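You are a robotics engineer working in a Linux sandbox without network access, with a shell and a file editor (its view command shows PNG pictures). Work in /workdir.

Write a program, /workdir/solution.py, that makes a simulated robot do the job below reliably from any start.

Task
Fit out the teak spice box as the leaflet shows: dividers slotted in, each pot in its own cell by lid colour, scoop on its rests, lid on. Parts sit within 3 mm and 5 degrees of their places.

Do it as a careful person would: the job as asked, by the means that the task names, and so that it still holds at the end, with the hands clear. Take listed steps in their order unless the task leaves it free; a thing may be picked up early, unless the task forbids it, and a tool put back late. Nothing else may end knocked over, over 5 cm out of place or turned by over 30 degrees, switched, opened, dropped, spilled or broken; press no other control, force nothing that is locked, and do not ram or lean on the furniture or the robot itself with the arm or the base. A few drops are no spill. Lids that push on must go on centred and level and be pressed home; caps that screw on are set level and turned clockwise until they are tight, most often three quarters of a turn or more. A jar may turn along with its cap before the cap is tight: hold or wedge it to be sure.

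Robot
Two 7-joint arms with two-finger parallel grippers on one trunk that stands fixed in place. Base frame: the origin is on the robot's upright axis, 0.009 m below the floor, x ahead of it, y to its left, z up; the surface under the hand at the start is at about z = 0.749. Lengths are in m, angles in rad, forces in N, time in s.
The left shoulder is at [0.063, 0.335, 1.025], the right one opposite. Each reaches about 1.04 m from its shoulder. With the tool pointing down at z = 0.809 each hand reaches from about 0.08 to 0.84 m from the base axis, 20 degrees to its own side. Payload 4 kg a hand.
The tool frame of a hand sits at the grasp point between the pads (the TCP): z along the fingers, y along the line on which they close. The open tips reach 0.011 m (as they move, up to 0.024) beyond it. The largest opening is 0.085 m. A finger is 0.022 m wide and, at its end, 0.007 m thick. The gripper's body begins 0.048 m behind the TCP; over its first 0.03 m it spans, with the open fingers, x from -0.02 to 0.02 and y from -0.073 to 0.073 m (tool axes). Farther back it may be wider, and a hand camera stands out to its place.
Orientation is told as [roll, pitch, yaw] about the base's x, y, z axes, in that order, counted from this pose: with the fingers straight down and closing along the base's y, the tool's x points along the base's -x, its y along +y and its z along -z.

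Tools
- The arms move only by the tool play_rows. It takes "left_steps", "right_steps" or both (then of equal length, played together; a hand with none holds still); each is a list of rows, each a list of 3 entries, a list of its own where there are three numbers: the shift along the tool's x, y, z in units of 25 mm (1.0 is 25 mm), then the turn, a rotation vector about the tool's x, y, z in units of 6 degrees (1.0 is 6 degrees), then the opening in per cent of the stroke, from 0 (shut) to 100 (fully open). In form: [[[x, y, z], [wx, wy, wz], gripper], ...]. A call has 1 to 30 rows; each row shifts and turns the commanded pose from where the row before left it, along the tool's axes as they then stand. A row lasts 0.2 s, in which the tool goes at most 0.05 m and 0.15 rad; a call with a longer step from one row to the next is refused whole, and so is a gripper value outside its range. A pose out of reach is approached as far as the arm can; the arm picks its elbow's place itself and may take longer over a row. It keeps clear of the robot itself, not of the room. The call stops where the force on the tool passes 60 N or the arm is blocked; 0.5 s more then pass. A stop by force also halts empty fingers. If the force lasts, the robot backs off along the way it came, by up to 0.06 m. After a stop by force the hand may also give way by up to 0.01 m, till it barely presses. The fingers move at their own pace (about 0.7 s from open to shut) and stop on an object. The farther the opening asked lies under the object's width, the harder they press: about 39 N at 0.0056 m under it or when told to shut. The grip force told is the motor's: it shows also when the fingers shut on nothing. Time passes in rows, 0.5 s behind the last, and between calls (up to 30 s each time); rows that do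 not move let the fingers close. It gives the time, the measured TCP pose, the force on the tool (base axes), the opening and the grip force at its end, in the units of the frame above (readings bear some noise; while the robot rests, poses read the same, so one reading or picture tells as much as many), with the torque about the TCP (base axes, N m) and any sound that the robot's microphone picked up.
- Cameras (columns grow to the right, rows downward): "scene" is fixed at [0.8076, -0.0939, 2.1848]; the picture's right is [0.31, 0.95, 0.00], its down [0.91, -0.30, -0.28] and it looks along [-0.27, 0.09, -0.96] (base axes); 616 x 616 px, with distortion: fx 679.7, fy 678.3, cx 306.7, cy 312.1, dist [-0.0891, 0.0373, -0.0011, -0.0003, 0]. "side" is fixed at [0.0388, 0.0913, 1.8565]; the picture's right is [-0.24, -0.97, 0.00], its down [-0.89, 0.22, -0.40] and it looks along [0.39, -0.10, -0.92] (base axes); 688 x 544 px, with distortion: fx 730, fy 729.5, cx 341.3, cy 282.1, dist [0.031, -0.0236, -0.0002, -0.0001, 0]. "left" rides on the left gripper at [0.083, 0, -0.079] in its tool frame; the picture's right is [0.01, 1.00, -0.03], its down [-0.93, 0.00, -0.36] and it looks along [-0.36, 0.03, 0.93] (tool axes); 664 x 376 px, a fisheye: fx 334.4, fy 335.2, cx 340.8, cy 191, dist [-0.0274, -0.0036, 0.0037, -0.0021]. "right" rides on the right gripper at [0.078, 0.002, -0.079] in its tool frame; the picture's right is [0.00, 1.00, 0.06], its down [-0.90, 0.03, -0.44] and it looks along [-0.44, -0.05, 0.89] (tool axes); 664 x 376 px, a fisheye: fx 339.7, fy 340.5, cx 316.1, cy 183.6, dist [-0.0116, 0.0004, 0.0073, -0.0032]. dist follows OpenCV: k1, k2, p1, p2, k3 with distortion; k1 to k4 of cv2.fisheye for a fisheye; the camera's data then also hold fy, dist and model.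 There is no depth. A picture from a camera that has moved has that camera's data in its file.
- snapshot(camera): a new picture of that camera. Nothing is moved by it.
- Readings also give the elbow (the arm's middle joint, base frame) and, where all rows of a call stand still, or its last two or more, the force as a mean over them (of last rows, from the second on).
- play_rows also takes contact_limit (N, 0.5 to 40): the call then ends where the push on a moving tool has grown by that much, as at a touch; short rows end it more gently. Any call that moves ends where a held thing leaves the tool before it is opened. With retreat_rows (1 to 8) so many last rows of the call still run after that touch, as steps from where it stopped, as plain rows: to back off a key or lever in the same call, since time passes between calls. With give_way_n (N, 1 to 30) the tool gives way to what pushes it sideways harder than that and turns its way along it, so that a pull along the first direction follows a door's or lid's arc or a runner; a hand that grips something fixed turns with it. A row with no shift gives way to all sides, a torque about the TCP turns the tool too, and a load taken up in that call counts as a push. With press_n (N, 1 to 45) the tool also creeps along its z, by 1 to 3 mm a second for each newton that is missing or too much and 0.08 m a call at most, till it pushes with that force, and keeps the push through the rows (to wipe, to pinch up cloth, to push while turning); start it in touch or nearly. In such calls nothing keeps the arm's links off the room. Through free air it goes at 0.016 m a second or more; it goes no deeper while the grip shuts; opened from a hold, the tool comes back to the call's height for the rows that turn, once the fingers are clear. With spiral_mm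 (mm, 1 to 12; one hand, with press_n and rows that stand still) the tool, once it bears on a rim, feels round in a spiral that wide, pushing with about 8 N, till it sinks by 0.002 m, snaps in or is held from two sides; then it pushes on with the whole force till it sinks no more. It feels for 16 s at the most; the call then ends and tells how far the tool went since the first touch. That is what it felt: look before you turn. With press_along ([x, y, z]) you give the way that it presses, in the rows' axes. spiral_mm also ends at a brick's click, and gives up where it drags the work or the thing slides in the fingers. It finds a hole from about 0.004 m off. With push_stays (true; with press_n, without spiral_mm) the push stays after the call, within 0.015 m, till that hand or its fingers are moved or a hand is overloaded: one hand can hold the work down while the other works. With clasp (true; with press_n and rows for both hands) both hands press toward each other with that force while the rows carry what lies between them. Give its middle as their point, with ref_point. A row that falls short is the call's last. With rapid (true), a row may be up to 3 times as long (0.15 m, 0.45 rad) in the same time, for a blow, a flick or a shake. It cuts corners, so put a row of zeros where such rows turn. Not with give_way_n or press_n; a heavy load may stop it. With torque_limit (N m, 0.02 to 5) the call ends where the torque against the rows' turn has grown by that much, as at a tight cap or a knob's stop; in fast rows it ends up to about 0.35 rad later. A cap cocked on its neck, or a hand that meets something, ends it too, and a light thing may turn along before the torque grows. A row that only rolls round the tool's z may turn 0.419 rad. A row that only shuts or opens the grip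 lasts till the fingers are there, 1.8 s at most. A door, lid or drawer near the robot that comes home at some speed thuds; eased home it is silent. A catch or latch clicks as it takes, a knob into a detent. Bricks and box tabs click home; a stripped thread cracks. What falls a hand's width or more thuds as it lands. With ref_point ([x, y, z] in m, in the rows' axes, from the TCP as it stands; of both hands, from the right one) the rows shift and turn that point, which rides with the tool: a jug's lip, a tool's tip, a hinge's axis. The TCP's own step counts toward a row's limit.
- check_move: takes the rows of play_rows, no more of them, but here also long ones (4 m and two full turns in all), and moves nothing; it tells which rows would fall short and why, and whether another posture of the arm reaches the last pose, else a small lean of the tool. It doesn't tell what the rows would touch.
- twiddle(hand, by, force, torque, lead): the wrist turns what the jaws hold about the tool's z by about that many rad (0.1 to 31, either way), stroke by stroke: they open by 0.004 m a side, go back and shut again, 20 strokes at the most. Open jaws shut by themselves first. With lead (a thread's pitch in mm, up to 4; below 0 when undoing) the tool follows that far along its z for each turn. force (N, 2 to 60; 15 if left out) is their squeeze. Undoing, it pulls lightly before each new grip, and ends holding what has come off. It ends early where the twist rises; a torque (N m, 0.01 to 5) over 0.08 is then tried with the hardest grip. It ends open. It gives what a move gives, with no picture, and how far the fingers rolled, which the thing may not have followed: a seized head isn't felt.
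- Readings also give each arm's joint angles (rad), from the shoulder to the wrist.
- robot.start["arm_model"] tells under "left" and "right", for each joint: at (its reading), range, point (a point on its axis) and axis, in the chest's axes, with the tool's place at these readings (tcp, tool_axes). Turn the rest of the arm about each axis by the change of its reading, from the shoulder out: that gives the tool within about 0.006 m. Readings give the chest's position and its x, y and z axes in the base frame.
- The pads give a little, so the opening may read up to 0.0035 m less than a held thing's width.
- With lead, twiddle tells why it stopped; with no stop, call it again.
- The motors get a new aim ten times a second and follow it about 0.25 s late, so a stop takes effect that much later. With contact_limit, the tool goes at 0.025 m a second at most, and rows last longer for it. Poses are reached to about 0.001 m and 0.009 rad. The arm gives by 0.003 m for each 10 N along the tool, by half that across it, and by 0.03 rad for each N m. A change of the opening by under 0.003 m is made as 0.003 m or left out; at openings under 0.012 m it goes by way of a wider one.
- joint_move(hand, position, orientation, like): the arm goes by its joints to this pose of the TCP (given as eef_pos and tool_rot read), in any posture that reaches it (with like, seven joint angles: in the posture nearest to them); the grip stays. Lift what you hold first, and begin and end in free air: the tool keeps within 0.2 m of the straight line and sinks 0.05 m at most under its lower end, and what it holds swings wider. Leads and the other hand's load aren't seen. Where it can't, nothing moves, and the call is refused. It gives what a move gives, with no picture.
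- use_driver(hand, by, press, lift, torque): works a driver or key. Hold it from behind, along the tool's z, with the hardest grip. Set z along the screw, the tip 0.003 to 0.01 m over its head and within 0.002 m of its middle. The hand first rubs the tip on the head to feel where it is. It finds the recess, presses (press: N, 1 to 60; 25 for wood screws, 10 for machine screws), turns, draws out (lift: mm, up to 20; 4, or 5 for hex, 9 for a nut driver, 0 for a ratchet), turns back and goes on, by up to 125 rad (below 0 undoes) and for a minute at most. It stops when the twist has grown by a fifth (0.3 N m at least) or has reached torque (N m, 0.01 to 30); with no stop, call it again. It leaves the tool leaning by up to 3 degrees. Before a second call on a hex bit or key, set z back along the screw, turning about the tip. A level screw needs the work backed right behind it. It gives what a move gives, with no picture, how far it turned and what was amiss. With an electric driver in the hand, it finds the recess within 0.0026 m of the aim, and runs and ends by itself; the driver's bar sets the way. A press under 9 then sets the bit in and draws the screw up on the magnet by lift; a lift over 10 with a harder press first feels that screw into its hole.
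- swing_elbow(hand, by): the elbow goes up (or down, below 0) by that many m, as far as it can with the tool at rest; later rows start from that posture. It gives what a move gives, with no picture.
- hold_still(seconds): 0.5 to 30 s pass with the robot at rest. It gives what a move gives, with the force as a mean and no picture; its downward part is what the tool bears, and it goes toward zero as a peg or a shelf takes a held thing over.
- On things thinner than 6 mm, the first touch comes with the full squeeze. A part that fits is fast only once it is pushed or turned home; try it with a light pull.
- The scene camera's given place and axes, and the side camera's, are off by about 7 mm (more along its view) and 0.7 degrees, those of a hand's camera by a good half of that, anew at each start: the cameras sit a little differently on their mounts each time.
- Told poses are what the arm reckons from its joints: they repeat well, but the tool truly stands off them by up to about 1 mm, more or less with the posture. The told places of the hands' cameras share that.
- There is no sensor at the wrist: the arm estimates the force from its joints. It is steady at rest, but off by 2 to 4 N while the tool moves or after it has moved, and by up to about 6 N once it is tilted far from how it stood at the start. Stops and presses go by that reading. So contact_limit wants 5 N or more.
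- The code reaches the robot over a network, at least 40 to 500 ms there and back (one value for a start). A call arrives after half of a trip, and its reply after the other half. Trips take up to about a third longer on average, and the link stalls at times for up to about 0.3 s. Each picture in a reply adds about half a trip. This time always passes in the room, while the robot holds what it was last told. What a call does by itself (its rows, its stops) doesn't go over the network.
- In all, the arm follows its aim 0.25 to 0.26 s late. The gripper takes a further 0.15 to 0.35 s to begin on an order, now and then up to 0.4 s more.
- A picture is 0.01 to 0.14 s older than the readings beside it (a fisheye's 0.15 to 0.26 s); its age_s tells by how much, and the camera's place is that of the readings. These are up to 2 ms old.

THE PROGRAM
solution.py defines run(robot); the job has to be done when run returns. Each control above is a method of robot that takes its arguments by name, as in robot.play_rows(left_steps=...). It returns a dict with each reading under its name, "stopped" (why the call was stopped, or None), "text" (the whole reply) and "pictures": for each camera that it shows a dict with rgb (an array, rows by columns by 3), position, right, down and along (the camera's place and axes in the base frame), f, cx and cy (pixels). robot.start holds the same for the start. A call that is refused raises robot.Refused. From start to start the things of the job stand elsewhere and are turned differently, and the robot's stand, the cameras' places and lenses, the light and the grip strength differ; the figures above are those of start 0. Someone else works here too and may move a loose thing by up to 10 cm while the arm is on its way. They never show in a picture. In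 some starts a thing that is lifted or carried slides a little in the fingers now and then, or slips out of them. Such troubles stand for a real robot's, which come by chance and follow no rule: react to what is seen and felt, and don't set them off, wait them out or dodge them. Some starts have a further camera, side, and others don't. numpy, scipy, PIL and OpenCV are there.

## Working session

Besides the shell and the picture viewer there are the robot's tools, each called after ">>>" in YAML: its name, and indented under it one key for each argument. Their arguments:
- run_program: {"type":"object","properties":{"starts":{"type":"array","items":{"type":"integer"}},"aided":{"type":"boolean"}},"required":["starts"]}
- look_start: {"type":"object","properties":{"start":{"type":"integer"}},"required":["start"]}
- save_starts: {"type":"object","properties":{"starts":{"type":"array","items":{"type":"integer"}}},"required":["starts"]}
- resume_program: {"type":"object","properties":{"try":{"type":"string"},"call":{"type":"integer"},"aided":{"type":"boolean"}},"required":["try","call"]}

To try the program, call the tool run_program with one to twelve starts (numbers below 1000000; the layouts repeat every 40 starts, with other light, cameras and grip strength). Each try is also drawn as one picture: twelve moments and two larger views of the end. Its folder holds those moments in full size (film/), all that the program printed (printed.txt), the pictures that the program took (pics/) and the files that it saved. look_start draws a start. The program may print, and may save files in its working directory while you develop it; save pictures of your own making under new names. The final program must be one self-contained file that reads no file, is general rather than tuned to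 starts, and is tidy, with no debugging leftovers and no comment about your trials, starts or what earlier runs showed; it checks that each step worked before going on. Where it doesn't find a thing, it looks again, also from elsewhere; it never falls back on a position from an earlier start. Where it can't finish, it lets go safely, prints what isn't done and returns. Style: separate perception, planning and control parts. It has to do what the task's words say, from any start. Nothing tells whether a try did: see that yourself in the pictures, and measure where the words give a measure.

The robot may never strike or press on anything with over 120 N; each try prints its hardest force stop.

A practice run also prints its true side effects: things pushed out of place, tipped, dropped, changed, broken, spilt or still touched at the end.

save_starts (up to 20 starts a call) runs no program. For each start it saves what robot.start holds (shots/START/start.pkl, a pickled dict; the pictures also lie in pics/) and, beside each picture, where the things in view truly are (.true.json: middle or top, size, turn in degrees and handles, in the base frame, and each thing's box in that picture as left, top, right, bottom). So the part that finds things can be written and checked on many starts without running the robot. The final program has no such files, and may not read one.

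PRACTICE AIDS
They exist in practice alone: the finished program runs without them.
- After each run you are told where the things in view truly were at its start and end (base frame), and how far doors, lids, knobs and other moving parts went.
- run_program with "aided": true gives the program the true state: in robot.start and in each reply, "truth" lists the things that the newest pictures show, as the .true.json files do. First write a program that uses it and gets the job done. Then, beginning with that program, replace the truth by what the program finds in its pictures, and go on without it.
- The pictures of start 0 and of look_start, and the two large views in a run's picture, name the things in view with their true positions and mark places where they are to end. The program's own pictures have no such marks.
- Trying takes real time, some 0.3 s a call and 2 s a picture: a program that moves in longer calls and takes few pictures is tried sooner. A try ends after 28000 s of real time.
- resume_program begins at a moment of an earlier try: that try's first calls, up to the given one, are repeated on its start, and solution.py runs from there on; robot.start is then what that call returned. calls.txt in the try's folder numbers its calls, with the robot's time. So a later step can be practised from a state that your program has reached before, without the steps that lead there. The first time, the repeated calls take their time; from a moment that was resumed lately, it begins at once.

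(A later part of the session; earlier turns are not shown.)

```bash
cd /workdir && ls && wc -l src/*.py devtail.py && cat src/a_geometry.py src/b_shapes.py
```

```text
__pycache__
ba.py
base.py
cal0.pkl
dev.py
devtail.py
dump.py
ed.py
ends.py
ex1.py
ex2.py
ex3.py
geo.py
kin.py
leaf0.pkl
lib.py
m1.py
m2.py
m3.py
meas.py
mk.sh
mont.py
pics
pv.py
refine.py
rp.py
runs
sc.py
shots
solution.py
src
start0
t1.py
t2.py
t3.py
t4.py
t5.py
t6.py
t7.py
t8.py
tl.py
tp.py
v
  146 src/a_geometry.py
  210 src/b_shapes.py
   66 src/c_view.py
  196 src/d_fit.py
  195 src/e_scene.py
  183 src/f_reach.py
  159 src/g_plan.py
  114 src/h_hand.py
  338 src/i_job.py
  103 devtail.py
 1710 total
import itertools
import math
from dataclasses import dataclass, field, replace

import cv2
import numpy as np
from scipy.ndimage import gaussian_filter1d
from scipy.optimize import linear_sum_assignment
from scipy.spatial.transform import Rotation

MM = 0.001
DEG = math.pi / 180
EX, EY, EZ = np.eye(3)


# ======================================================================================
# Geometry: poses are 4 x 4 matrices
# ======================================================================================

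def pose(position=(0, 0, 0), axes=np.eye(3)):
    out = np.eye(4)
    out[:3, :3], out[:3, 3] = axes, position
    return out


def rotation(vector):
    return cv2.Rodrigues(np.array(vector, float))[0]


def rotation_vector(matrix):
    return Rotation.from_matrix(matrix[:3, :3]).as_rotvec()


def turned(vector):
    return pose(axes=rotation(vector))


def inverse(frame):
    return np.linalg.inv(frame)


def carry(frame, points):
    return np.asarray(points, float) @ frame[:3, :3].T + frame[:3, 3]


def nudged(frame, change):
    """The frame shifted by change[:3] and turned about its origin by change[3:6], in outer axes."""
    return pose(frame[:3, 3] + change[:3], rotation(change[3:6]) @ frame[:3, :3])


def difference(frame, origin):
    """The change that nudges origin to frame."""
    return np.r_[frame[:3, 3] - origin[:3, 3], rotation_vector(frame[:3, :3] @ origin[:3, :3].T)]


def separation(first, second):
    change = difference(first, second)
    return length(change[:3]), length(change[3:])


def raised(frame, height):
    return pose(height * EZ) @ frame


def at_height(frame, height):
    return raised(frame, height - frame[2, 3])


def length(vectors):
    return np.linalg.norm(vectors, axis=-1)


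def unit(vectors):
    return vectors / (length(vectors)[..., None] + 1e-12)


def heading(vector):
    return math.atan2(vector[1], vector[0])


def lean(frame):
    return math.acos(np.clip(frame[2, 2], -1, 1))


def swing(source, target):
    """The shortest turn from one direction to another, as a rotation vector."""
    axis = np.cross(source, target)
    return unit(axis) * math.atan2(length(axis), np.dot(source, target))


class Solids:
    """Boxes and cylinders (round about their own z), each given as (pose, half sizes, round)."""

    def __init__(self, items=()):
        self.items = list(items)
        self.frames = np.array([item[0] for item in self.items]).reshape(-1, 4, 4)
        self.half = np.array([item[1] for item in self.items]).reshape(-1, 1, 3)
        self.round = np.array([item[2] for item in self.items], bool).reshape(-1, 1)

    def __add__(self, other):
        return Solids(self.items + other.items)

    def placed(self, frame, scale=1.0):
        return Solids((frame @ pose(own[:3, 3] * scale, own[:3, :3]), half * scale, is_round)
                      for own, half, is_round in self.items)

    def near(self, point, radius):
        gaps = length(self.frames[:, :3, 3] - point) - length(self.half[:, 0])
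        return Solids(itertools.compress(self.items, gaps < radius))

    def skin(self):
        """Points on the solids' surfaces."""
        found = []
        for frame, half, is_round in self.items:
            counts = np.clip(np.ceil(half / (2.5 * MM)), 2, 7).astype(int)
            grid = np.stack(np.meshgrid(*[np.linspace(-1, 1, count) for count in counts]), -1).reshape(-1, 3)
            grid = grid[np.abs(grid).max(1) == 1]
            if is_round:
                grid[:, :2] = unit(grid[:, :2]) * np.abs(grid[:, :2]).max(1, keepdims=True)
            found.append(carry(frame, grid * half))
        return np.vstack(found)

    def _local(self, points):
        return (np.reshape(points, (1, -1, 3)) - self.frames[:, None, :3, 3]) @ self.frames[:, :3, :3]

    def distance(self, points):
        """From each point to the nearest solid; below zero inside one."""
        local = self._local(points)
        excess = np.abs(local) - self.half
        excess[..., 0] = np.where(self.round, length(local[..., :2]) - self.half[..., 0], excess[..., 0])
        excess[..., 1] = np.where(self.round, -1.0, excess[..., 1])
        return (length(np.maximum(excess, 0)) + np.minimum(excess.max(-1), 0)).min(0, initial=1.0)

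    def hide(self, eye, points, margin):
        """Which points the solids, grown by the margin, hide from the eye."""
        start, half = self._local(eye), self.half + margin
        way = self._local(points) - start + 1e-12
        enter = (-np.sign(way) * half - start) / way
        leave = (np.sign(way) * half - start) / way
        square = (way[..., :2] ** 2).sum(-1)
        middle = -(way * start)[..., :2].sum(-1) / square
        spread = middle ** 2 - ((start[..., :2] ** 2).sum(-1) - half[..., 0] ** 2) / square
        spread = np.where(self.round, np.sqrt(np.maximum(spread, 0)), np.inf)
        enter = np.maximum(np.maximum(enter.max(-1), middle - spread), 0)
        leave = np.minimum(np.minimum(leave.min(-1), middle + spread), 1)
        return (enter < leave).any(0)


# ======================================================================================
# Shapes of the parts (mm at scale 1; x away from the robot, y to its left, z up)
# ======================================================================================

PITCH = 62.0                    # from cell to cell
GRID_X = 16.45                  # middle of the cells
FLOOR, LEDGE, RIM = 10.9, 32.1, 43.0
TROUGH_X, SCOOP_AXIS_Z = -96.4, 44.7
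POT_HEIGHT, POT_RADIUS, CAP_FOOT, CAP_RADIUS = 63.0, 26.0, 45.0, 20.1
DIVIDER_HEIGHT, DIVIDER_HALF = 30.0, 2.65
HANDLE_RADIUS, BOWL_RADIUS = 6.45, 11.1
LID_HEIGHT, KNOB_TOP, KNOB_RADIUS = 48.0, 73.5, 12.0
MAT = 7.8 * MM                  # thickness of the mats on which the parts wait
SIGNS = (1, -1)
ALONG_Y = turned(-90 * DEG * EX)


@dataclass(eq=False)
class Shape:
    kind: str
    solids: Solids
    edges: np.ndarray           # rows of (middle, half extent) of short pieces of edge
    core: np.ndarray            # a line of such pieces through its inside
    barrels: list = field(default_factory=list)     # (pose, radius, from, to, pieces) of round sides

    def edges_from(self, eye):
        """The edges, with the outlines that the round sides show to this eye."""
        found = [self.edges]
        for frame, radius, low, high, pieces in self.barrels:
            local = carry(inverse(frame), eye) / MM
            spread = math.acos(min(1.0, radius / (length(local[:2]) + 1e-9)))
            for sign in SIGNS if spread > 0.5 else ():
                foot = rotation((heading(local) + sign * spread) * EZ)[:, 0] * radius
                found.append(line(carry(frame, foot + low * EZ), carry(frame, foot + high * EZ), pieces))
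        return np.vstack(found)


def block(xs, ys, zs):
    low, high = np.array([xs, ys, zs], float).T * MM
    return pose((low + high) / 2), np.abs(high - low) / 2, False


def drum(radius, low, high, frame=np.eye(4)):
    return frame @ pose((low + high) / 2 * MM * EZ), np.array([radius, radius, (high - low) / 2]) * MM, True


def line(start, end, pieces):
    start, span = np.multiply(start, MM), np.subtract(end, start) * MM
    shares = (np.arange(pieces)[:, None] + 0.5) / pieces
    return np.c_[start + span * shares, np.tile(0.35 * span / pieces, (pieces, 1))]


def ring(radius, height, pieces):
    angles = np.arange(pieces) * 2 * math.pi / pieces
    spokes = np.c_[np.cos(angles), np.sin(angles), 0 * angles] * radius
    return np.c_[spokes + height * EZ, np.cross(EZ, spokes) * 0.09] * MM


def rectangle(half_x, half_y, height, pieces):
    corners = [(half_x, half_y), (-half_x, half_y), (-half_x, -half_y), (half_x, -half_y)]
    return np.vstack([line((*corners[i - 1], height), (*corners[i], height), pieces) for i in range(4)])


def box_shape():
    side, back, wall, trough, front, groove = 121.35, 106.8, -73.9, -82.6, -110.2, 3.25
    solids = [block((-125.3, 125.3), (-140, 140), (0, FLOOR)), block((trough, wall), (-side, side), (0, RIM))]
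    edges = [rectangle(125.3, 139.9, LEDGE, 8), rectangle(125.3, 139.9, 2.9, 8), rectangle(117.3, 131.9, LEDGE, 6)]
    for sign, inner in zip(SIGNS, (back, front)):
        solids += [block((inner, sign * 116), (-130.5, 130.5), (0, RIM)),
                   block((-116, 116), (sign * side, sign * 130.5), (0, RIM)),
                   block((inner, sign * 125.3), (-140, 140), (0, LEDGE)),
                   block((-125.3, 125.3), (sign * side, sign * 140), (0, LEDGE)),
                   block((front, trough), (sign * 26.7, sign * 33.3), (0, 40))]
        edges += [line((x, sign * 40, RIM), (x, sign * 118, RIM), 4) for x in (front, trough)]
        edges += [line((front, sign * side, RIM), (trough, sign * side, RIM), 2)]
        for z in (RIM, FLOOR):
            edges += [line((x - 25, sign * side, z), (x + 25, sign * side, z), 3)
                      for x in GRID_X + PITCH * np.arange(-1, 2)]
            edges += [line((x, y - 25, z), (x, y + 25, z), 3)
                      for x in (back, wall) for y in sign * PITCH * np.array([0.5, 1.5])]
        lips = [(x, y + sign * groove) for x in (back, wall) for y in (-PITCH, 0, PITCH)]
        lips += [(GRID_X + x + sign * groove, y) for x in (-PITCH / 2, PITCH / 2) for y in (-side, side)]
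        edges += [line((*lip, FLOOR + 4), (*lip, RIM - 5), 2) for lip in lips]
        edges += [line((x - 2.5, sign * y, 45.2), (x + 2.5, sign * y, 45.2), 1)
                  for x in (front + 3, trough - 3) for y in (26.7, 33.3)]
    return Shape("box", Solids(solids), np.vstack(edges), line((0, -130, 5), (0, 130, 5), 9))


def divider_shape(kind, half, notches, notched_edge):
    face, edges = DIVIDER_HALF, []
    for z in (0, DIVIDER_HEIGHT):
        cuts = sorted([-half, half] + [y + 4.5 * sign for y in notches for sign in SIGNS if z == notched_edge])
        edges += [line((x, start, z), (x, end, z), round((end - start) / 14))
                  for x in (-face, face) for start, end in zip(cuts[::2], cuts[1::2])]
        edges += [line((-face, y, z), (face, y, z), 2 if abs(y) == half else 1) for y in cuts]
    for x, sign in itertools.product((-face, face), SIGNS):
        edges.append(line((x, sign * half, 3), (x, sign * half, DIVIDER_HEIGHT), 2))
        edges += [line((x, y + sign * 3.2, 15), (x, y + sign * 3.2, 3 + 0.8 * notched_edge), 1) for y in notches]
    solids = Solids([block((-face, face), (-half, half), (0, DIVIDER_HEIGHT))])
    return Shape(kind, solids, np.vstack(edges), line((0, -half, 15), (0, half, 15), 20))


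def pot_shape():
    edges = [ring(19.5, POT_HEIGHT, 32), ring(CAP_RADIUS, CAP_FOOT, 24), ring(25.7, 35.3, 28), ring(25.3, 3.1, 24)]
    solids = Solids([drum(CAP_RADIUS, 35.3, POT_HEIGHT), drum(25.3, 2.5, 35.3)])
    barrels = [(pose(), CAP_RADIUS, CAP_FOOT, POT_HEIGHT, 2), (pose(), 25.5, 4, 34, 3)]
    return Shape("pot", solids, np.vstack(edges), line((0, 0, 0), (0, 0, POT_HEIGHT), 7), barrels)


def chain(points):
    return np.vstack([line(start, end, 1) for start, end in zip(points, points[1:])])


def scoop_shape():
    lip, butt, inner, mouth = -66.0, 64.4, 9.0, 20.0
    arc = np.array([(math.cos(angle), 0, math.sin(angle)) for angle in np.linspace(0, math.pi, 13)])
    edges = [chain(lip * EY - BOWL_RADIUS * arc[::2]), chain(inner * arc + (lip + mouth * arc[:, 2:]) * EY),
             chain(3.7 * arc[::3] + butt * EY)]
    solids = [drum(HANDLE_RADIUS, -45, 61, ALONG_Y), drum(BOWL_RADIUS, -45.7, -44.2, ALONG_Y),
              block((-5, 5), (lip, -45), (1 - BOWL_RADIUS, -inner))]
    for sign in SIGNS:
        edges += [line((sign * 7, -38.7, 0), (sign * 10.3, -43.2, 0), 2), line((sign * 6, 62, 0), (sign * 4, 64, 0), 1)]
        solids.append(block((sign * inner, sign * BOWL_RADIUS), (lip, -45), (-6, 0)))
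    barrels = [(ALONG_Y, HANDLE_RADIUS, -36, 60, 12), (ALONG_Y, BOWL_RADIUS, -60, -46, 3)]
    return Shape("scoop", Solids(solids), np.vstack(edges), line((0, -65, 0), (0, 65, 0), 9), barrels)


def lid_shape():
    edges = [rectangle(x, y, z, 11) for x, y in ((126.0, 141.0), (118.95, 133.8)) for z in (0, LID_HEIGHT)]
    solids = [block((-119, 119), (-12.7, 12.7), (45, 47.8)), drum(KNOB_RADIUS, 52, KNOB_TOP)]
    for sign in SIGNS:
        edges.append(line((-118, sign * 12.7, 47.8), (118, sign * 12.7, 47.8), 14))
        solids += [block((sign * 118.95, sign * 126), (-141, 141), (0, LID_HEIGHT)),
                   block((-126, 126), (sign * 133.8, sign * 141), (0, LID_HEIGHT))]
    return Shape("lid", Solids(solids), np.vstack(edges), line((-126, 0, 46), (126, 0, 46), 9))


def leaflet_shape():
    """The sheet, with x upward on it, and the outline of its drawing of the filled box."""
    sheet = [(0, 211, 0), (0, -211, 0), (300.5, -211, 0), (300.5, 211, 0)]
    drawing = [(158.8, -21.8, 0), (151.5, -86.1, 0), (98.2, -78.7, 0), (105.8, -14.4, 0)]
    edges = [line(corners[i - 1], corners[i], pieces) for corners, pieces in ((sheet, 12), (drawing, 4))
             for i in range(4)]
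    solids = Solids([block((0, 300), (-211, 211), (-30, -1))])
    return Shape("leaflet", solids, np.vstack(edges), line((0, 0, 0), (300, 0, 0), 5))


BOX, POT, SCOOP, LID, LEAFLET = box_shape(), pot_shape(), scoop_shape(), lid_shape(), leaflet_shape()
SHORT = divider_shape("short divider", 93.6, (-PITCH / 2, PITCH / 2), DIVIDER_HEIGHT)
LONG = divider_shape("long divider", 124.6, (-PITCH, 0, PITCH), 0)
DIVIDERS = (SHORT, LONG)
KIT = {LID: 1, POT: 12, LONG: 2, SHORT: 3, SCOOP: 1}

LID_COLOURS = {"black": (68, 66, 66), "blue": (68, 108, 185), "brown": (132, 90, 64), "green": (65, 135, 68),
               "grey": (165, 163, 163), "orange": (235, 128, 42), "pink": (232, 158, 175), "purple": (120, 78, 152),
               "red": (205, 52, 48), "teal": (52, 145, 145), "white": (240, 238, 238), "yellow": (240, 210, 45)}


@dataclass(eq=False)
class Thing:
    shape: Shape
    frame: np.ndarray
    scale: float
    colour: np.ndarray = None
    label: str = ""

    @property
    def middle(self):
        return self.core().mean(0)

    def core(self):
        return carry(self.frame, self.shape.core[:, :3] * self.scale)

    def solids(self):
        return self.shape.solids.placed(self.frame, self.scale)

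    def points(self, local_mm):
        return carry(self.frame, np.multiply(local_mm, MM * self.scale))


def solids_of(things):
    return Solids(item for thing in things for item in thing.solids().items)


STROKE = 0.085
FINGERS_DOWN = np.diag([-1.0, 1.0, -1.0])


def tool_axes(angles):
    return Rotation.from_euler("xyz", angles).as_matrix() @ FINGERS_DOWN


def tip_reach(opening):
    """How far the finger tips stand beyond the TCP; they swing on links."""
    return math.sqrt(0.0575 ** 2 - (opening / 2 - 0.0057) ** 2) - 0.033


def finger_solids(opening):
    inner, tip, solids = opening / 2 / MM, tip_reach(opening) / MM, []
    for sign in SIGNS:
        solids += [block((-11, 11), (sign * inner, sign * (inner + 7)), (tip - 38, tip)),
                   block((-9, 9), (sign * inner, sign * (inner + 12.5)), (tip - 38, tip - 10)),
                   block((-17, 17), (sign * inner, sign * (inner + 32)), (-48, tip - 38))]
    return Solids(solids)


WRIST_SOLIDS = Solids([block((-20, 20), (-73, 73), (-78, -48)), drum(45, -330, -78),
                       block((40, 105), (-25, 25), (-115, -65))])
```

```bash
cd /workdir && cat src/c_view.py src/d_fit.py
```

```text
# ======================================================================================
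# Perception: pictures
# ======================================================================================

def camera_frame(picture):
    left, _, right = np.linalg.svd(np.array([picture["right"], picture["down"], picture["along"]], float).T)
    return pose(picture["position"], left @ right)


class View:
    """A picture with its camera's pose and lens, and the parts of the robot that stand in its way."""

    def __init__(self, picture, camera, blockers, correction):
        self.camera, self.blockers = camera, blockers
        self.rgb = np.asarray(picture["rgb"], np.float32)
        self.frame = camera_frame(picture) @ correction
        self.focal = np.array([picture["f"], picture.get("fy", picture["f"])])
        self.centre = np.array([picture["cx"], picture["cy"]])
        self.fisheye = picture.get("model") == "fisheye"
        self.distortion = np.array(picture.get("dist", np.zeros(5)))

    @property
    def eye(self):
        return self.frame[:3, 3]

    def lens(self, local):
        """Pixels of points given in the camera's own axes."""
        x, y, z = np.moveaxis(local, -1, 0)
        k = self.distortion
        if self.fisheye:
            radius = np.hypot(x, y) + 1e-12
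            angle = np.arctan2(radius, z)
            gain = angle * np.polyval([k[3], k[2], k[1], k[0], 1], np.minimum(angle ** 2, 1.7)) / radius
            across, down = x * gain, y * gain
        else:
            x, y = x / np.maximum(z, 1e-3), y / np.maximum(z, 1e-3)
            square = np.minimum(x * x + y * y, 1.0)
            gain = np.polyval([k[4], k[1], k[0], 1], square)
            across = x * gain + 2 * k[2] * x * y + k[3] * (square + 2 * x * x)
            down = y * gain + k[2] * (square + 2 * y * y) + 2 * k[3] * x * y
        return np.stack([across, down], -1) * self.focal + self.centre

    def pixels(self, points):
        return self.lens(carry(inverse(self.frame), points))

    def holds(self, pixels, border=5):
        inside = ((pixels > border) & (pixels < np.array(self.rgb.shape[1::-1]) - 1 - border)).all(-1)
        return inside & (length((pixels - self.centre) / self.focal) < 0.97)

    def sees(self, points, others=Solids()):
        return self.holds(self.pixels(points)) & ~(self.blockers + others).hide(self.eye, points, 0.5 * MM)

    def colours(self, pixels, interpolation=cv2.INTER_LINEAR):
        grid = np.atleast_3d(pixels.reshape(len(pixels), -1, 2)).astype(np.float32)
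        found = cv2.remap(self.rgb, grid, None, interpolation, borderMode=cv2.BORDER_REPLICATE)
        return found.reshape(pixels.shape[:-1] + (3,))

    def flattened(self, points):
        """The picture laid on a grid of points, and where on the grid it tells something."""
        pixels = self.pixels(points)
        coarse = points[::6, ::6]
        hidden = self.blockers.hide(self.eye, coarse, 3 * MM).reshape(coarse.shape[:2])
        hidden = hidden.repeat(6, 0).repeat(6, 1)[:points.shape[0], :points.shape[1]]
        return self.colours(pixels), self.holds(pixels) & ~hidden


# ======================================================================================
# Perception: laying the shapes' edges on the edges in pictures
# ======================================================================================

class Play:
    """A freedom that things or views share: spreads of shift and turn (in own axes, about a pivot) and of size."""

    def __init__(self, members, shift, turn, size=0.0, pivot=np.eye(4)):
        self.members, self.pivot, self.used = members, pivot, np.zeros(7)
        self.spread = np.r_[np.broadcast_to(shift, 3) * MM, np.broadcast_to(turn, 3) * DEG, size]

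    def slopes(self, member, points, pull):
        if member not in self.members:
            return np.zeros((len(points), 7))
        pivot = member.frame @ self.pivot
        arm, pull = carry(inverse(pivot), points), pull @ pivot[:3, :3]
        return np.c_[pull, np.cross(arm, pull), (arm * pull).sum(1)] * self.spread

    def use(self, change):
        self.used += change
        step = change * self.spread
        for member in self.members:
            member.frame = member.frame @ self.pivot @ nudged(pose(), step) @ inverse(self.pivot)
            if step[6]:
                member.scale *= 1 + step[6]


def visible_edges(thing, view, others):
    edges = thing.shape.edges_from(carry(inverse(thing.frame), view.eye) / thing.scale) * thing.scale
    points, extents = carry(thing.frame, edges[:, :3]), edges[:, 3:] @ thing.frame[:3, :3].T
    seen = view.sees(points, others) & ~thing.solids().hide(view.eye, points, -0.3 * MM)
    return points[seen], extents[seen]


class Trace:
    """For each visible piece of a thing's edges, the picture's edges beside it: offsets in pixels and strengths."""

    PEAKS = 8

    def __init__(self, thing, view, points, extents, plays, reach):
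        self.thing, self.view, self.points, self.extents = thing, view, points, extents
        centres = view.pixels(points)
        alongs = view.pixels(points + extents) - centres
        normals = unit(alongs)[:, ::-1] * [1, -1]
        pull = ((view.pixels(points + 1e-5 * np.eye(3)[:, None]) - centres) * normals).sum(-1).T / 1e-5
        self.slopes = np.hstack([play.slopes(thing, points, pull) - play.slopes(view, points, pull) for play in plays])
        self.offsets, self.strengths = self._peaks(centres, alongs, normals, reach)
        gaps = centres[None] - centres[:, None]
        across = np.abs((gaps * normals[:, None]).sum(-1))
        distinct = length(np.cross(points[None] - points[:, None], unit(extents)[:, None])) > 1.5 * MM
        crowded = (np.abs(normals @ normals.T) > 0.95) & (length(gaps) < 14) & (across < 3.5) & distinct
        self.blur = np.where(crowded.any(1), 2.0, 1.0)

    def _peaks(self, centres, alongs, normals, reach):
        steps = np.arange(-reach - 2, reach + 2.1, 0.5)
        strip = steps[:, None, None] * normals[:, None, None] + np.linspace(-1, 1, 5)[:, None] * alongs[:, None, None]
        profile = self.view.colours(centres[:, None, None] + strip, cv2.INTER_CUBIC).mean(2)
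        contrast, slope = (2 * length(gaussian_filter1d(levels, 1.2, axis=1, order=1))
                           for levels in (profile, np.abs(profile) ** 2.2))     # edges blur in linear light
        before, here, after = slope[:, :-2], slope[:, 1:-1], slope[:, 2:]
        offsets = steps[1:-1] + np.clip(0.25 * (before - after) / np.minimum(before - 2 * here + after, -1e-6), -1, 1)
        strengths = ((here >= before) & (here > after)) * (contrast ** 2 / (contrast ** 2 + 3 * contrast + 16))[:, 1:-1]
        strengths[:, :2] = strengths[:, -2:] = 0
        best = np.argsort(-strengths, 1)[:, :self.PEAKS]
        return np.take_along_axis(offsets, best, 1), np.take_along_axis(strengths, best, 1)


class Match:
    """The traces of things in views as one linear problem in the plays."""

    WORTH = 2.0     # of a piece of edge that is found, against the use of the plays

    def __init__(self, things, views, plays, others, reach):
        self.plays, self.traces = plays, []
        for thing, view in itertools.product(things, views):
            in_the_way = solids_of(other for other in {*things, *others} if other is not thing)
            points, extents = visible_edges(thing, view, in_the_way)
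            if len(points):
                self.traces.append(Trace(thing, view, points, extents, plays, reach))
        self.used = np.concatenate([play.used for play in plays])
        self.change = np.zeros(len(self.used))
        if self.traces:
            self.slopes, self.offsets, self.strengths, self.blur = (
                np.concatenate([getattr(trace, name) for trace in self.traces]).astype(np.float32)
                for name in ("slopes", "offsets", "strengths", "blur"))

    @staticmethod
    def _agreement(trace, changes, width):
        misses = trace.offsets - (changes.astype(np.float32) @ trace.slopes.T)[..., None]
        return trace.strengths * np.exp(-0.5 * np.minimum((misses / (width * trace.blur[:, None])) ** 2, 50))

    def _score(self, changes, width):
        found = self._agreement(self, changes, width).max(-1) / self.blur
        return self.WORTH * found.sum(-1) - 0.5 * ((changes + self.used) ** 2).sum(-1)

    def _improved(self, changes, width):
        agreement = self._agreement(self, changes, width)
        aims = self.offsets[np.arange(len(self.offsets)), agreement.argmax(-1)]
        weighted = self.slopes.T * (self.WORTH * agreement.max(-1) / (width * self.blur) ** 2)[:, None].astype(float)
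        self.information = weighted @ self.slopes + np.eye(len(self.used))
        return np.linalg.solve(self.information, weighted @ aims[..., None] - self.used[:, None])[..., 0]

    def solve(self, widths, guesses=0):
        if not self.traces:
            return
        changes = np.vstack([self.change, np.random.default_rng(0).normal(0, 1.1, (guesses, len(self.used)))])
        for width in widths:
            kept = min(40, (2 * len(changes) + 1) // 3)
            changes = self._improved(changes[np.argsort(-self._score(changes, width))[:kept]], width)
        self.change = changes[self._score(changes, widths[-1]).argmax()]
        for play, change in zip(self.plays, self.change.reshape(-1, 7)):
            play.use(change)

    def found(self, thing, view=None):
        """How well each visible piece of the thing's edges is found, from 0 to 1."""
        return np.concatenate([[]] + [self._agreement(trace, self.change, 0.8).max(-1) for trace in self.traces
                                      if trace.thing is thing and view in (None, trace.view)])

    def support(self, thing, view=None):
        found = self.found(thing, view)
        return found.sum() / (len(found) + 3)


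def fit(things, views, plays, others=(), reach=12):
    """Uses the plays so that the things' edges, now up to reach pixels off, lie on those in the views."""
    if reach > 3:
        widths = np.geomspace(max(2.0, reach / 6), 1.0, 7)
        Match(things, views, plays, others, reach).solve(widths, guesses=600)
    for widths in ((1.5, 1.2, 1.0, 0.8), (0.8, 0.7, 0.6, 0.6)):
        match = Match(things, views, plays, others, 3)
        match.solve(widths)
    return match


def outline(thing):
    """The edges by which a thing is sought from above, as points from its origin and extents."""
    edges = thing.shape.edges_from(10 * thing.frame[2, :3]) * thing.scale
    points, extents = edges[:, :3] @ thing.frame[:3, :3].T, edges[:, 3:] @ thing.frame[:3, :3].T
    hidden = thing.solids().hide(thing.middle + 100 * EZ, points + thing.frame[:3, 3], -0.3 * MM)
    kept = ~hidden & (np.abs(unit(extents)[:, 2]) < 0.9)
    if thing.shape is POT and lean(thing.frame) < 0.1:
        kept &= points[:, 2] > points[:, 2].max() - MM
    return points[kept], extents[kept]


class Chart:
    """The edges that views show on level planes round a centre, for sweeping a shape over them."""

    def __init__(self, views, centre, half, cell):
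        self.views, self.cell, self.levels = views, cell, {}
        self.count = np.ceil(np.broadcast_to(half, 2) / cell).astype(int)
        self.corner = centre[:2] - self.count * cell
        self.grid = self.corner + np.moveaxis(np.indices(2 * self.count + 1), 0, -1) * cell

    def edges(self, height):
        """At each cell the strength of an edge, as a vector at twice the angle of its normal."""
        if height not in self.levels:
            total, seen_by = 0.0, 0.0
            for view in self.views:
                image, seen = view.flattened(np.dstack([self.grid, np.full(self.grid.shape[:2], height)]))
                along_x, along_y = (cv2.Sobel(image, -1, dx, 1 - dx) / 8 for dx in (0, 1))
                doubled = np.dstack([(along_x ** 2 - along_y ** 2).sum(-1), (2 * along_x * along_y).sum(-1)])
                size = length(doubled)
                total += doubled * (seen / (size + 12 * np.sqrt(size) + 30))[..., None]
                seen_by += seen
            mean = (total / np.maximum(seen_by, 0.7 * len(self.views))[..., None]).astype(np.float32)
            self.levels[height] = mean - 0.7 * cv2.blur(mean, (13, 13))
        return self.levels[height]

    def sweep(self, thing, turns, count, apart):
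        """The best places for the thing at its height, turned by any of the angles: a list of (score, thing)."""
        points, extents = outline(thing)
        margin = math.ceil(length(points).max() / self.cell) + 1
        heights = np.round((points[:, 2] + thing.frame[2, 3]) / (2 * MM)) * 2 * MM
        planes = {height: np.pad(np.moveaxis(self.edges(height), -1, 0), ((0, 0), (margin, margin), (margin, margin)))
                  for height in set(heights)}
        rows, columns = self.grid.shape[:2]
        best, best_turn = np.full((rows, columns), -1.0, np.float32), np.zeros((rows, columns))
        for turn in turns:
            cells = np.round(points @ rotation(turn * EZ)[:2].T / self.cell).astype(int) + margin
            angles = 2 * (np.arctan2(extents[:, 1], extents[:, 0]) + turn)
            score = np.zeros((rows, columns), np.float32)
            for (row, column), angle, height in zip(cells, angles, heights):
                for plane, share in zip(planes[height], (-math.cos(angle), -math.sin(angle))):
                    cv2.scaleAdd(plane[row:row + rows, column:column + columns], share / len(cells), score, score)
            best_turn[score > best] = turn
            best = np.maximum(best, score)
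        found = []
        for _ in range(count):
            cell = np.unravel_index(best.argmax(), best.shape)
            frame = pose([*self.grid[cell], thing.frame[2, 3]], rotation(best_turn[cell] * EZ) @ thing.frame[:3, :3])
            found.append((float(best[cell]), replace(thing, frame=frame)))
            best[length((self.grid - self.grid[cell]) @ frame[:2, :2] / apart) < 1] = -1
        return found
```

```bash
cd /workdir && cat src/e_scene.py
```

```text
# ======================================================================================
# Perception: the things on the table
# ======================================================================================

TABLE_GUESS = 0.742
SURE = {BOX: 0.48, POT: 0.48, SHORT: 0.6, LONG: 0.6, SCOOP: 0.48, LID: 0.5, LEAFLET: 0.65}     # least support


def resting_play(thing, shift, turn, tilt):
    """The freedom of a thing that lies on something, in level axes through the top of its core."""
    core = thing.core()
    top = core[core[:, 2] > core[:, 2].max() - 3 * MM].mean(0)
    level = pose(top, rotation(heading(np.cross(thing.frame[:3, 1], EZ)) * EZ))
    return Play([thing], shift, (*np.broadcast_to(tilt, 2), turn), pivot=inverse(thing.frame) @ level)


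def find_box(views, centre, half):
    """The box as the best of the views shows it, its size still rough; or None."""
    found = []
    for view in views:
        chart = Chart([view], centre, half, 3 * MM)
        guesses = [chart.sweep(Thing(BOX, pose(TABLE_GUESS * EZ), scale), np.arange(-36, 37, 3) * DEG, 1, 0.03)[0]
                   for scale in np.arange(0.82, 1.08, 0.035)]
        score, box = max(guesses, key=lambda guess: guess[0])
        if fit([box], [view], [Play([box], (4, 4, 2), (0, 0, 1.5), 0.02)]).support(box) > SURE[BOX]:
            found.append((score, box))
    return max(found, key=lambda guess: guess[0])[1] if found else None


def calibrate(box, views):
    """Fits the box and its size together with how each camera really sits. Gives the cameras' corrections, or None."""
    mounts = {camera: Play([view for view in views if view.camera == camera], (4, 4, 15), 0.5)
              for camera in sorted({view.camera for view in views})}
    plays = [Play([box], 15, (0.02, 0.02, 3), 0.05), *mounts.values()]
    for view in views:
        told = view.frame
        fit([box], [view], [Play([view], (7, 7, 12), 0.5)], reach=round(8 / length(view.eye - box.middle)))
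        plays.append(Play([view], 0.3, 0.05))
        plays[-1].used[:6] = difference(inverse(told) @ view.frame, pose()) / plays[-1].spread[:6]
    for _ in range(2):
        match = fit([box], views, plays, reach=3)
    strays = [length(play.used) for play in plays[1 + len(mounts):]]
    if min(match.support(box, view) for view in views) < 0.8 * SURE[BOX] or max(strays) > 8:
        return None
    return {camera: nudged(pose(), play.used * play.spread) for camera, play in mounts.items()}


def name_colours(colours):
    """Gives each colour a lid colour of its own. Also tells how far the worst one is off."""
    colours, known = np.array(colours), np.array(list(LID_COLOURS.values()), float)
    if len(colours) > 8:
        colours = (colours - colours.mean(0)) / colours.std(0) * known.std(0) + known.mean(0)
    gaps = colours[:, None] - known
    costs = length(gaps - 0.6 * gaps.mean(-1, keepdims=True))
    rows, columns = linear_sum_assignment(costs ** 2)
    return [list(LID_COLOURS)[column] for column in columns], costs[rows, columns].max()


def colour_at(points, views, others=Solids()):
    """The colour that the views mostly show at the points; the brighter views may hold glare and count less."""
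    seen = [(view, view.sees(points, others)) for view in views]
    enough = max(mask.sum() for _, mask in seen) / 2
    found = [np.median(view.colours(view.pixels(points[mask])), 0) for view, mask in seen if mask.sum() > enough]
    return np.mean(sorted(found, key=min)[:(len(found) + 1) // 2], 0) if found else np.full(3, 128.0)


class Scene:
    """What is known of the box, the leaflet and the parts."""

    def __init__(self, box):
        self.box, self.leaflet, self.parts = box, None, []

    @property
    def table(self):
        return self.box.frame[2, 3]

    def others(self, thing=None):
        return [other for other in (self.box, self.leaflet, *self.parts) if other not in (None, thing)]

    def of_shape(self, shape):
        return [part for part in self.parts if part.shape is shape]

    def missing(self):
        return {shape: count - len(self.of_shape(shape)) for shape, count in KIT.items()
                if count > len(self.of_shape(shape))}

    def is_in_box(self, part):
        return bool((np.abs(carry(inverse(self.box.frame), part.middle)[:2]) < 0.122 * self.box.scale).all())

    def move_box(self, frame, held=None):
        """Takes the box to be at the frame, with all that lies in it."""
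        for part in self.parts:
            if part is not held and self.is_in_box(part):
                part.frame = frame @ inverse(self.box.frame) @ part.frame
        self.box.frame = frame

    def landmark(self, fitted):
        """The box as one thing with the top edges of the dividers that are fitted at these places."""
        edges, solids = [BOX.edges], BOX.solids
        for place in fitted:
            frame = twins(pose(np.multiply(place.position, MM)), place.shape)[0]
            tops = place.shape.edges[place.shape.edges[:, 2] > (DIVIDER_HEIGHT - 1) * MM]
            edges.append(np.c_[carry(frame, tops[:, :3]), tops[:, 3:] @ frame[:3, :3].T])
            solids += place.shape.solids.placed(frame)
        return replace(self.box, shape=replace(BOX, edges=np.vstack(edges), solids=solids))

    def find_leaflet(self, views):
        chart = Chart(views, self.box.middle + 0.25 * EX, (0.3, 0.48), 3 * MM)
        standing = Thing(LEAFLET, pose((self.table + 5 * MM) * EZ, rotation(-60 * DEG * EY)), 1.0)
        for _, leaflet in chart.sweep(standing, np.arange(-36, 37, 2) * DEG, 4, (0.015, 0.03)):
            if fit([leaflet], views, [Play([leaflet], 6, 2, 0.005)], reach=16).support(leaflet) > SURE[LEAFLET]:
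                self.leaflet = leaflet
                return True
        return False

    def read_leaflet(self, view):
        """The lid colours of the filled box in the leaflet: rows from the back, each from the right; or None."""
        lids = [np.array([146.4, -74.0, 0]) + np.array([[-12.41, 1.86], [1.86, 13.92], [0, 0]]) @ cell
                for cell in itertools.product(range(3), range(4))]
        spots = [self.leaflet.points(lid + ring(1.5, 0, 8)[:, :3] / MM) for lid in lids]
        names, worst = name_colours([colour_at(spot, [view]) for spot in spots])
        return names if worst < 50 and view.sees(np.vstack(spots)).all() else None

    def track(self, thing, views, shift=(2.5, 2.5, 1.0)):
        """Brings a resting thing's pose up to date. Tells whether it is there; None if the views don't show."""
        trial = replace(thing)
        tilt = {POT: 1.5, SHORT: (0.3, 1.5), LONG: (0.3, 1.5), SCOOP: 1.0, LID: 0.3, BOX: 0.02}[thing.shape]
        if thing.shape is POT:
            fit([trial], views, [resting_play(trial, shift, 1.0, 2.0)], self.others(thing), reach=16)
            if lean(trial.frame) < 2.5 * DEG:
                trial.frame, tilt = pose(trial.middle - POT_HEIGHT / 2 * trial.scale * MM * EZ), 0.05
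        match = fit([trial], views, [resting_play(trial, shift, 1.0, tilt)], self.others(thing), reach=16)
        if len(match.found(trial)) < 12:
            return None
        if match.support(trial) < 0.9 * SURE[thing.shape]:
            return False
        if thing is self.box:
            self.move_box(trial.frame)
        thing.frame = trial.frame
        return True

    def seek_box(self, views):
        chart = Chart(views, self.box.middle, 0.34, 3 * MM)
        for _, box in chart.sweep(self.box, np.arange(-45, 46, 3) * DEG, 3, 0.03):
            if fit([box], views, [Play([box], (4, 4, 0.3), (0, 0, 1.5))]).support(box) > 0.7 * SURE[BOX]:
                self.move_box(box.frame)
                return bool(self.track(self.box, views))
        return False

    def seek(self, shapes, views, centre, half, fallen):
        """Looks round the centre for missing parts of the shapes, standing as they came or also fallen over."""
        chart = Chart(views, centre, half, 1.5 * MM)
        for shape in shapes:
            wanted = self.missing().get(shape, 0)
            found = [self._examine(part, views) for part in self._guesses(chart, shape, wanted, fallen) if wanted]
            for support, part in sorted(found, key=lambda item: -item[0]):
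                if shape in self.missing() and support > SURE[shape] and not self._is_taken(part):
                    self._add(part, views)

    def _guesses(self, chart, shape, wanted, fallen):
        size = self.box.scale * MM
        rests = [pose((MAT + (15.5 * size if shape is SCOOP else 0)) * EZ)]
        if fallen:
            lying = {POT: [pose(POT_RADIUS * size * EZ, rotation(90 * DEG * EY))], SCOOP: [pose(8.5 * size * EZ)],
                     LID: []}.get(shape, [pose(DIVIDER_HALF * size * EZ, rotation(90 * DEG * EY))])
            rests += [raised(rests[0], -MAT)] + [raised(rest, height) for rest in lying for height in (0, MAT)]
        step = {POT: 8, LID: 3, SCOOP: 2}.get(shape, 1.2)
        apart = {POT: 0.025, LID: 0.05, SCOOP: (0.008, 0.03)}.get(shape, (0.005, 0.06))
        for rest in rests if wanted else ():
            span = 180 if fallen or shape is SCOOP else 45
            turns = [0] if shape is POT and lean(rest) < 0.1 else np.arange(-span, span, step) * DEG
            for _, part in chart.sweep(Thing(shape, raised(rest, self.table), self.box.scale), turns, wanted + 4, apart):
                yield part

    def _examine(self, part, views):
        if self._is_taken(part):
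            return 0.0, part
        shift, tilt = {POT: ((2, 2, 3), 6), LID: (2.5, 0.8)}.get(part.shape, ((2, 5, 2), (1, 2)))
        play = resting_play(part, shift, 4 if part.shape is POT else 1, tilt)
        return fit([part], views, [play], self.others(), reach=10).support(part), part

    def _is_taken(self, part):
        return (solids_of(self.others(part)).distance(part.core()) < 1.5 * MM).mean() > 0.35

    def _add(self, part, views):
        self.parts.append(part)
        if part.shape is POT:
            rings = [(13, 64), (17, 64)] if lean(part.frame) < 0.8 else [(20.5, 50), (20.5, 58)]
            points = part.points(np.vstack([ring(*size, 24) for size in rings])[:, :3] / MM)
            part.colour = colour_at(points, views, solids_of(self.others()))
            pots = self.of_shape(POT)
            for pot, name in zip(pots, name_colours([pot.colour for pot in pots])[0]):
                pot.label = name
```

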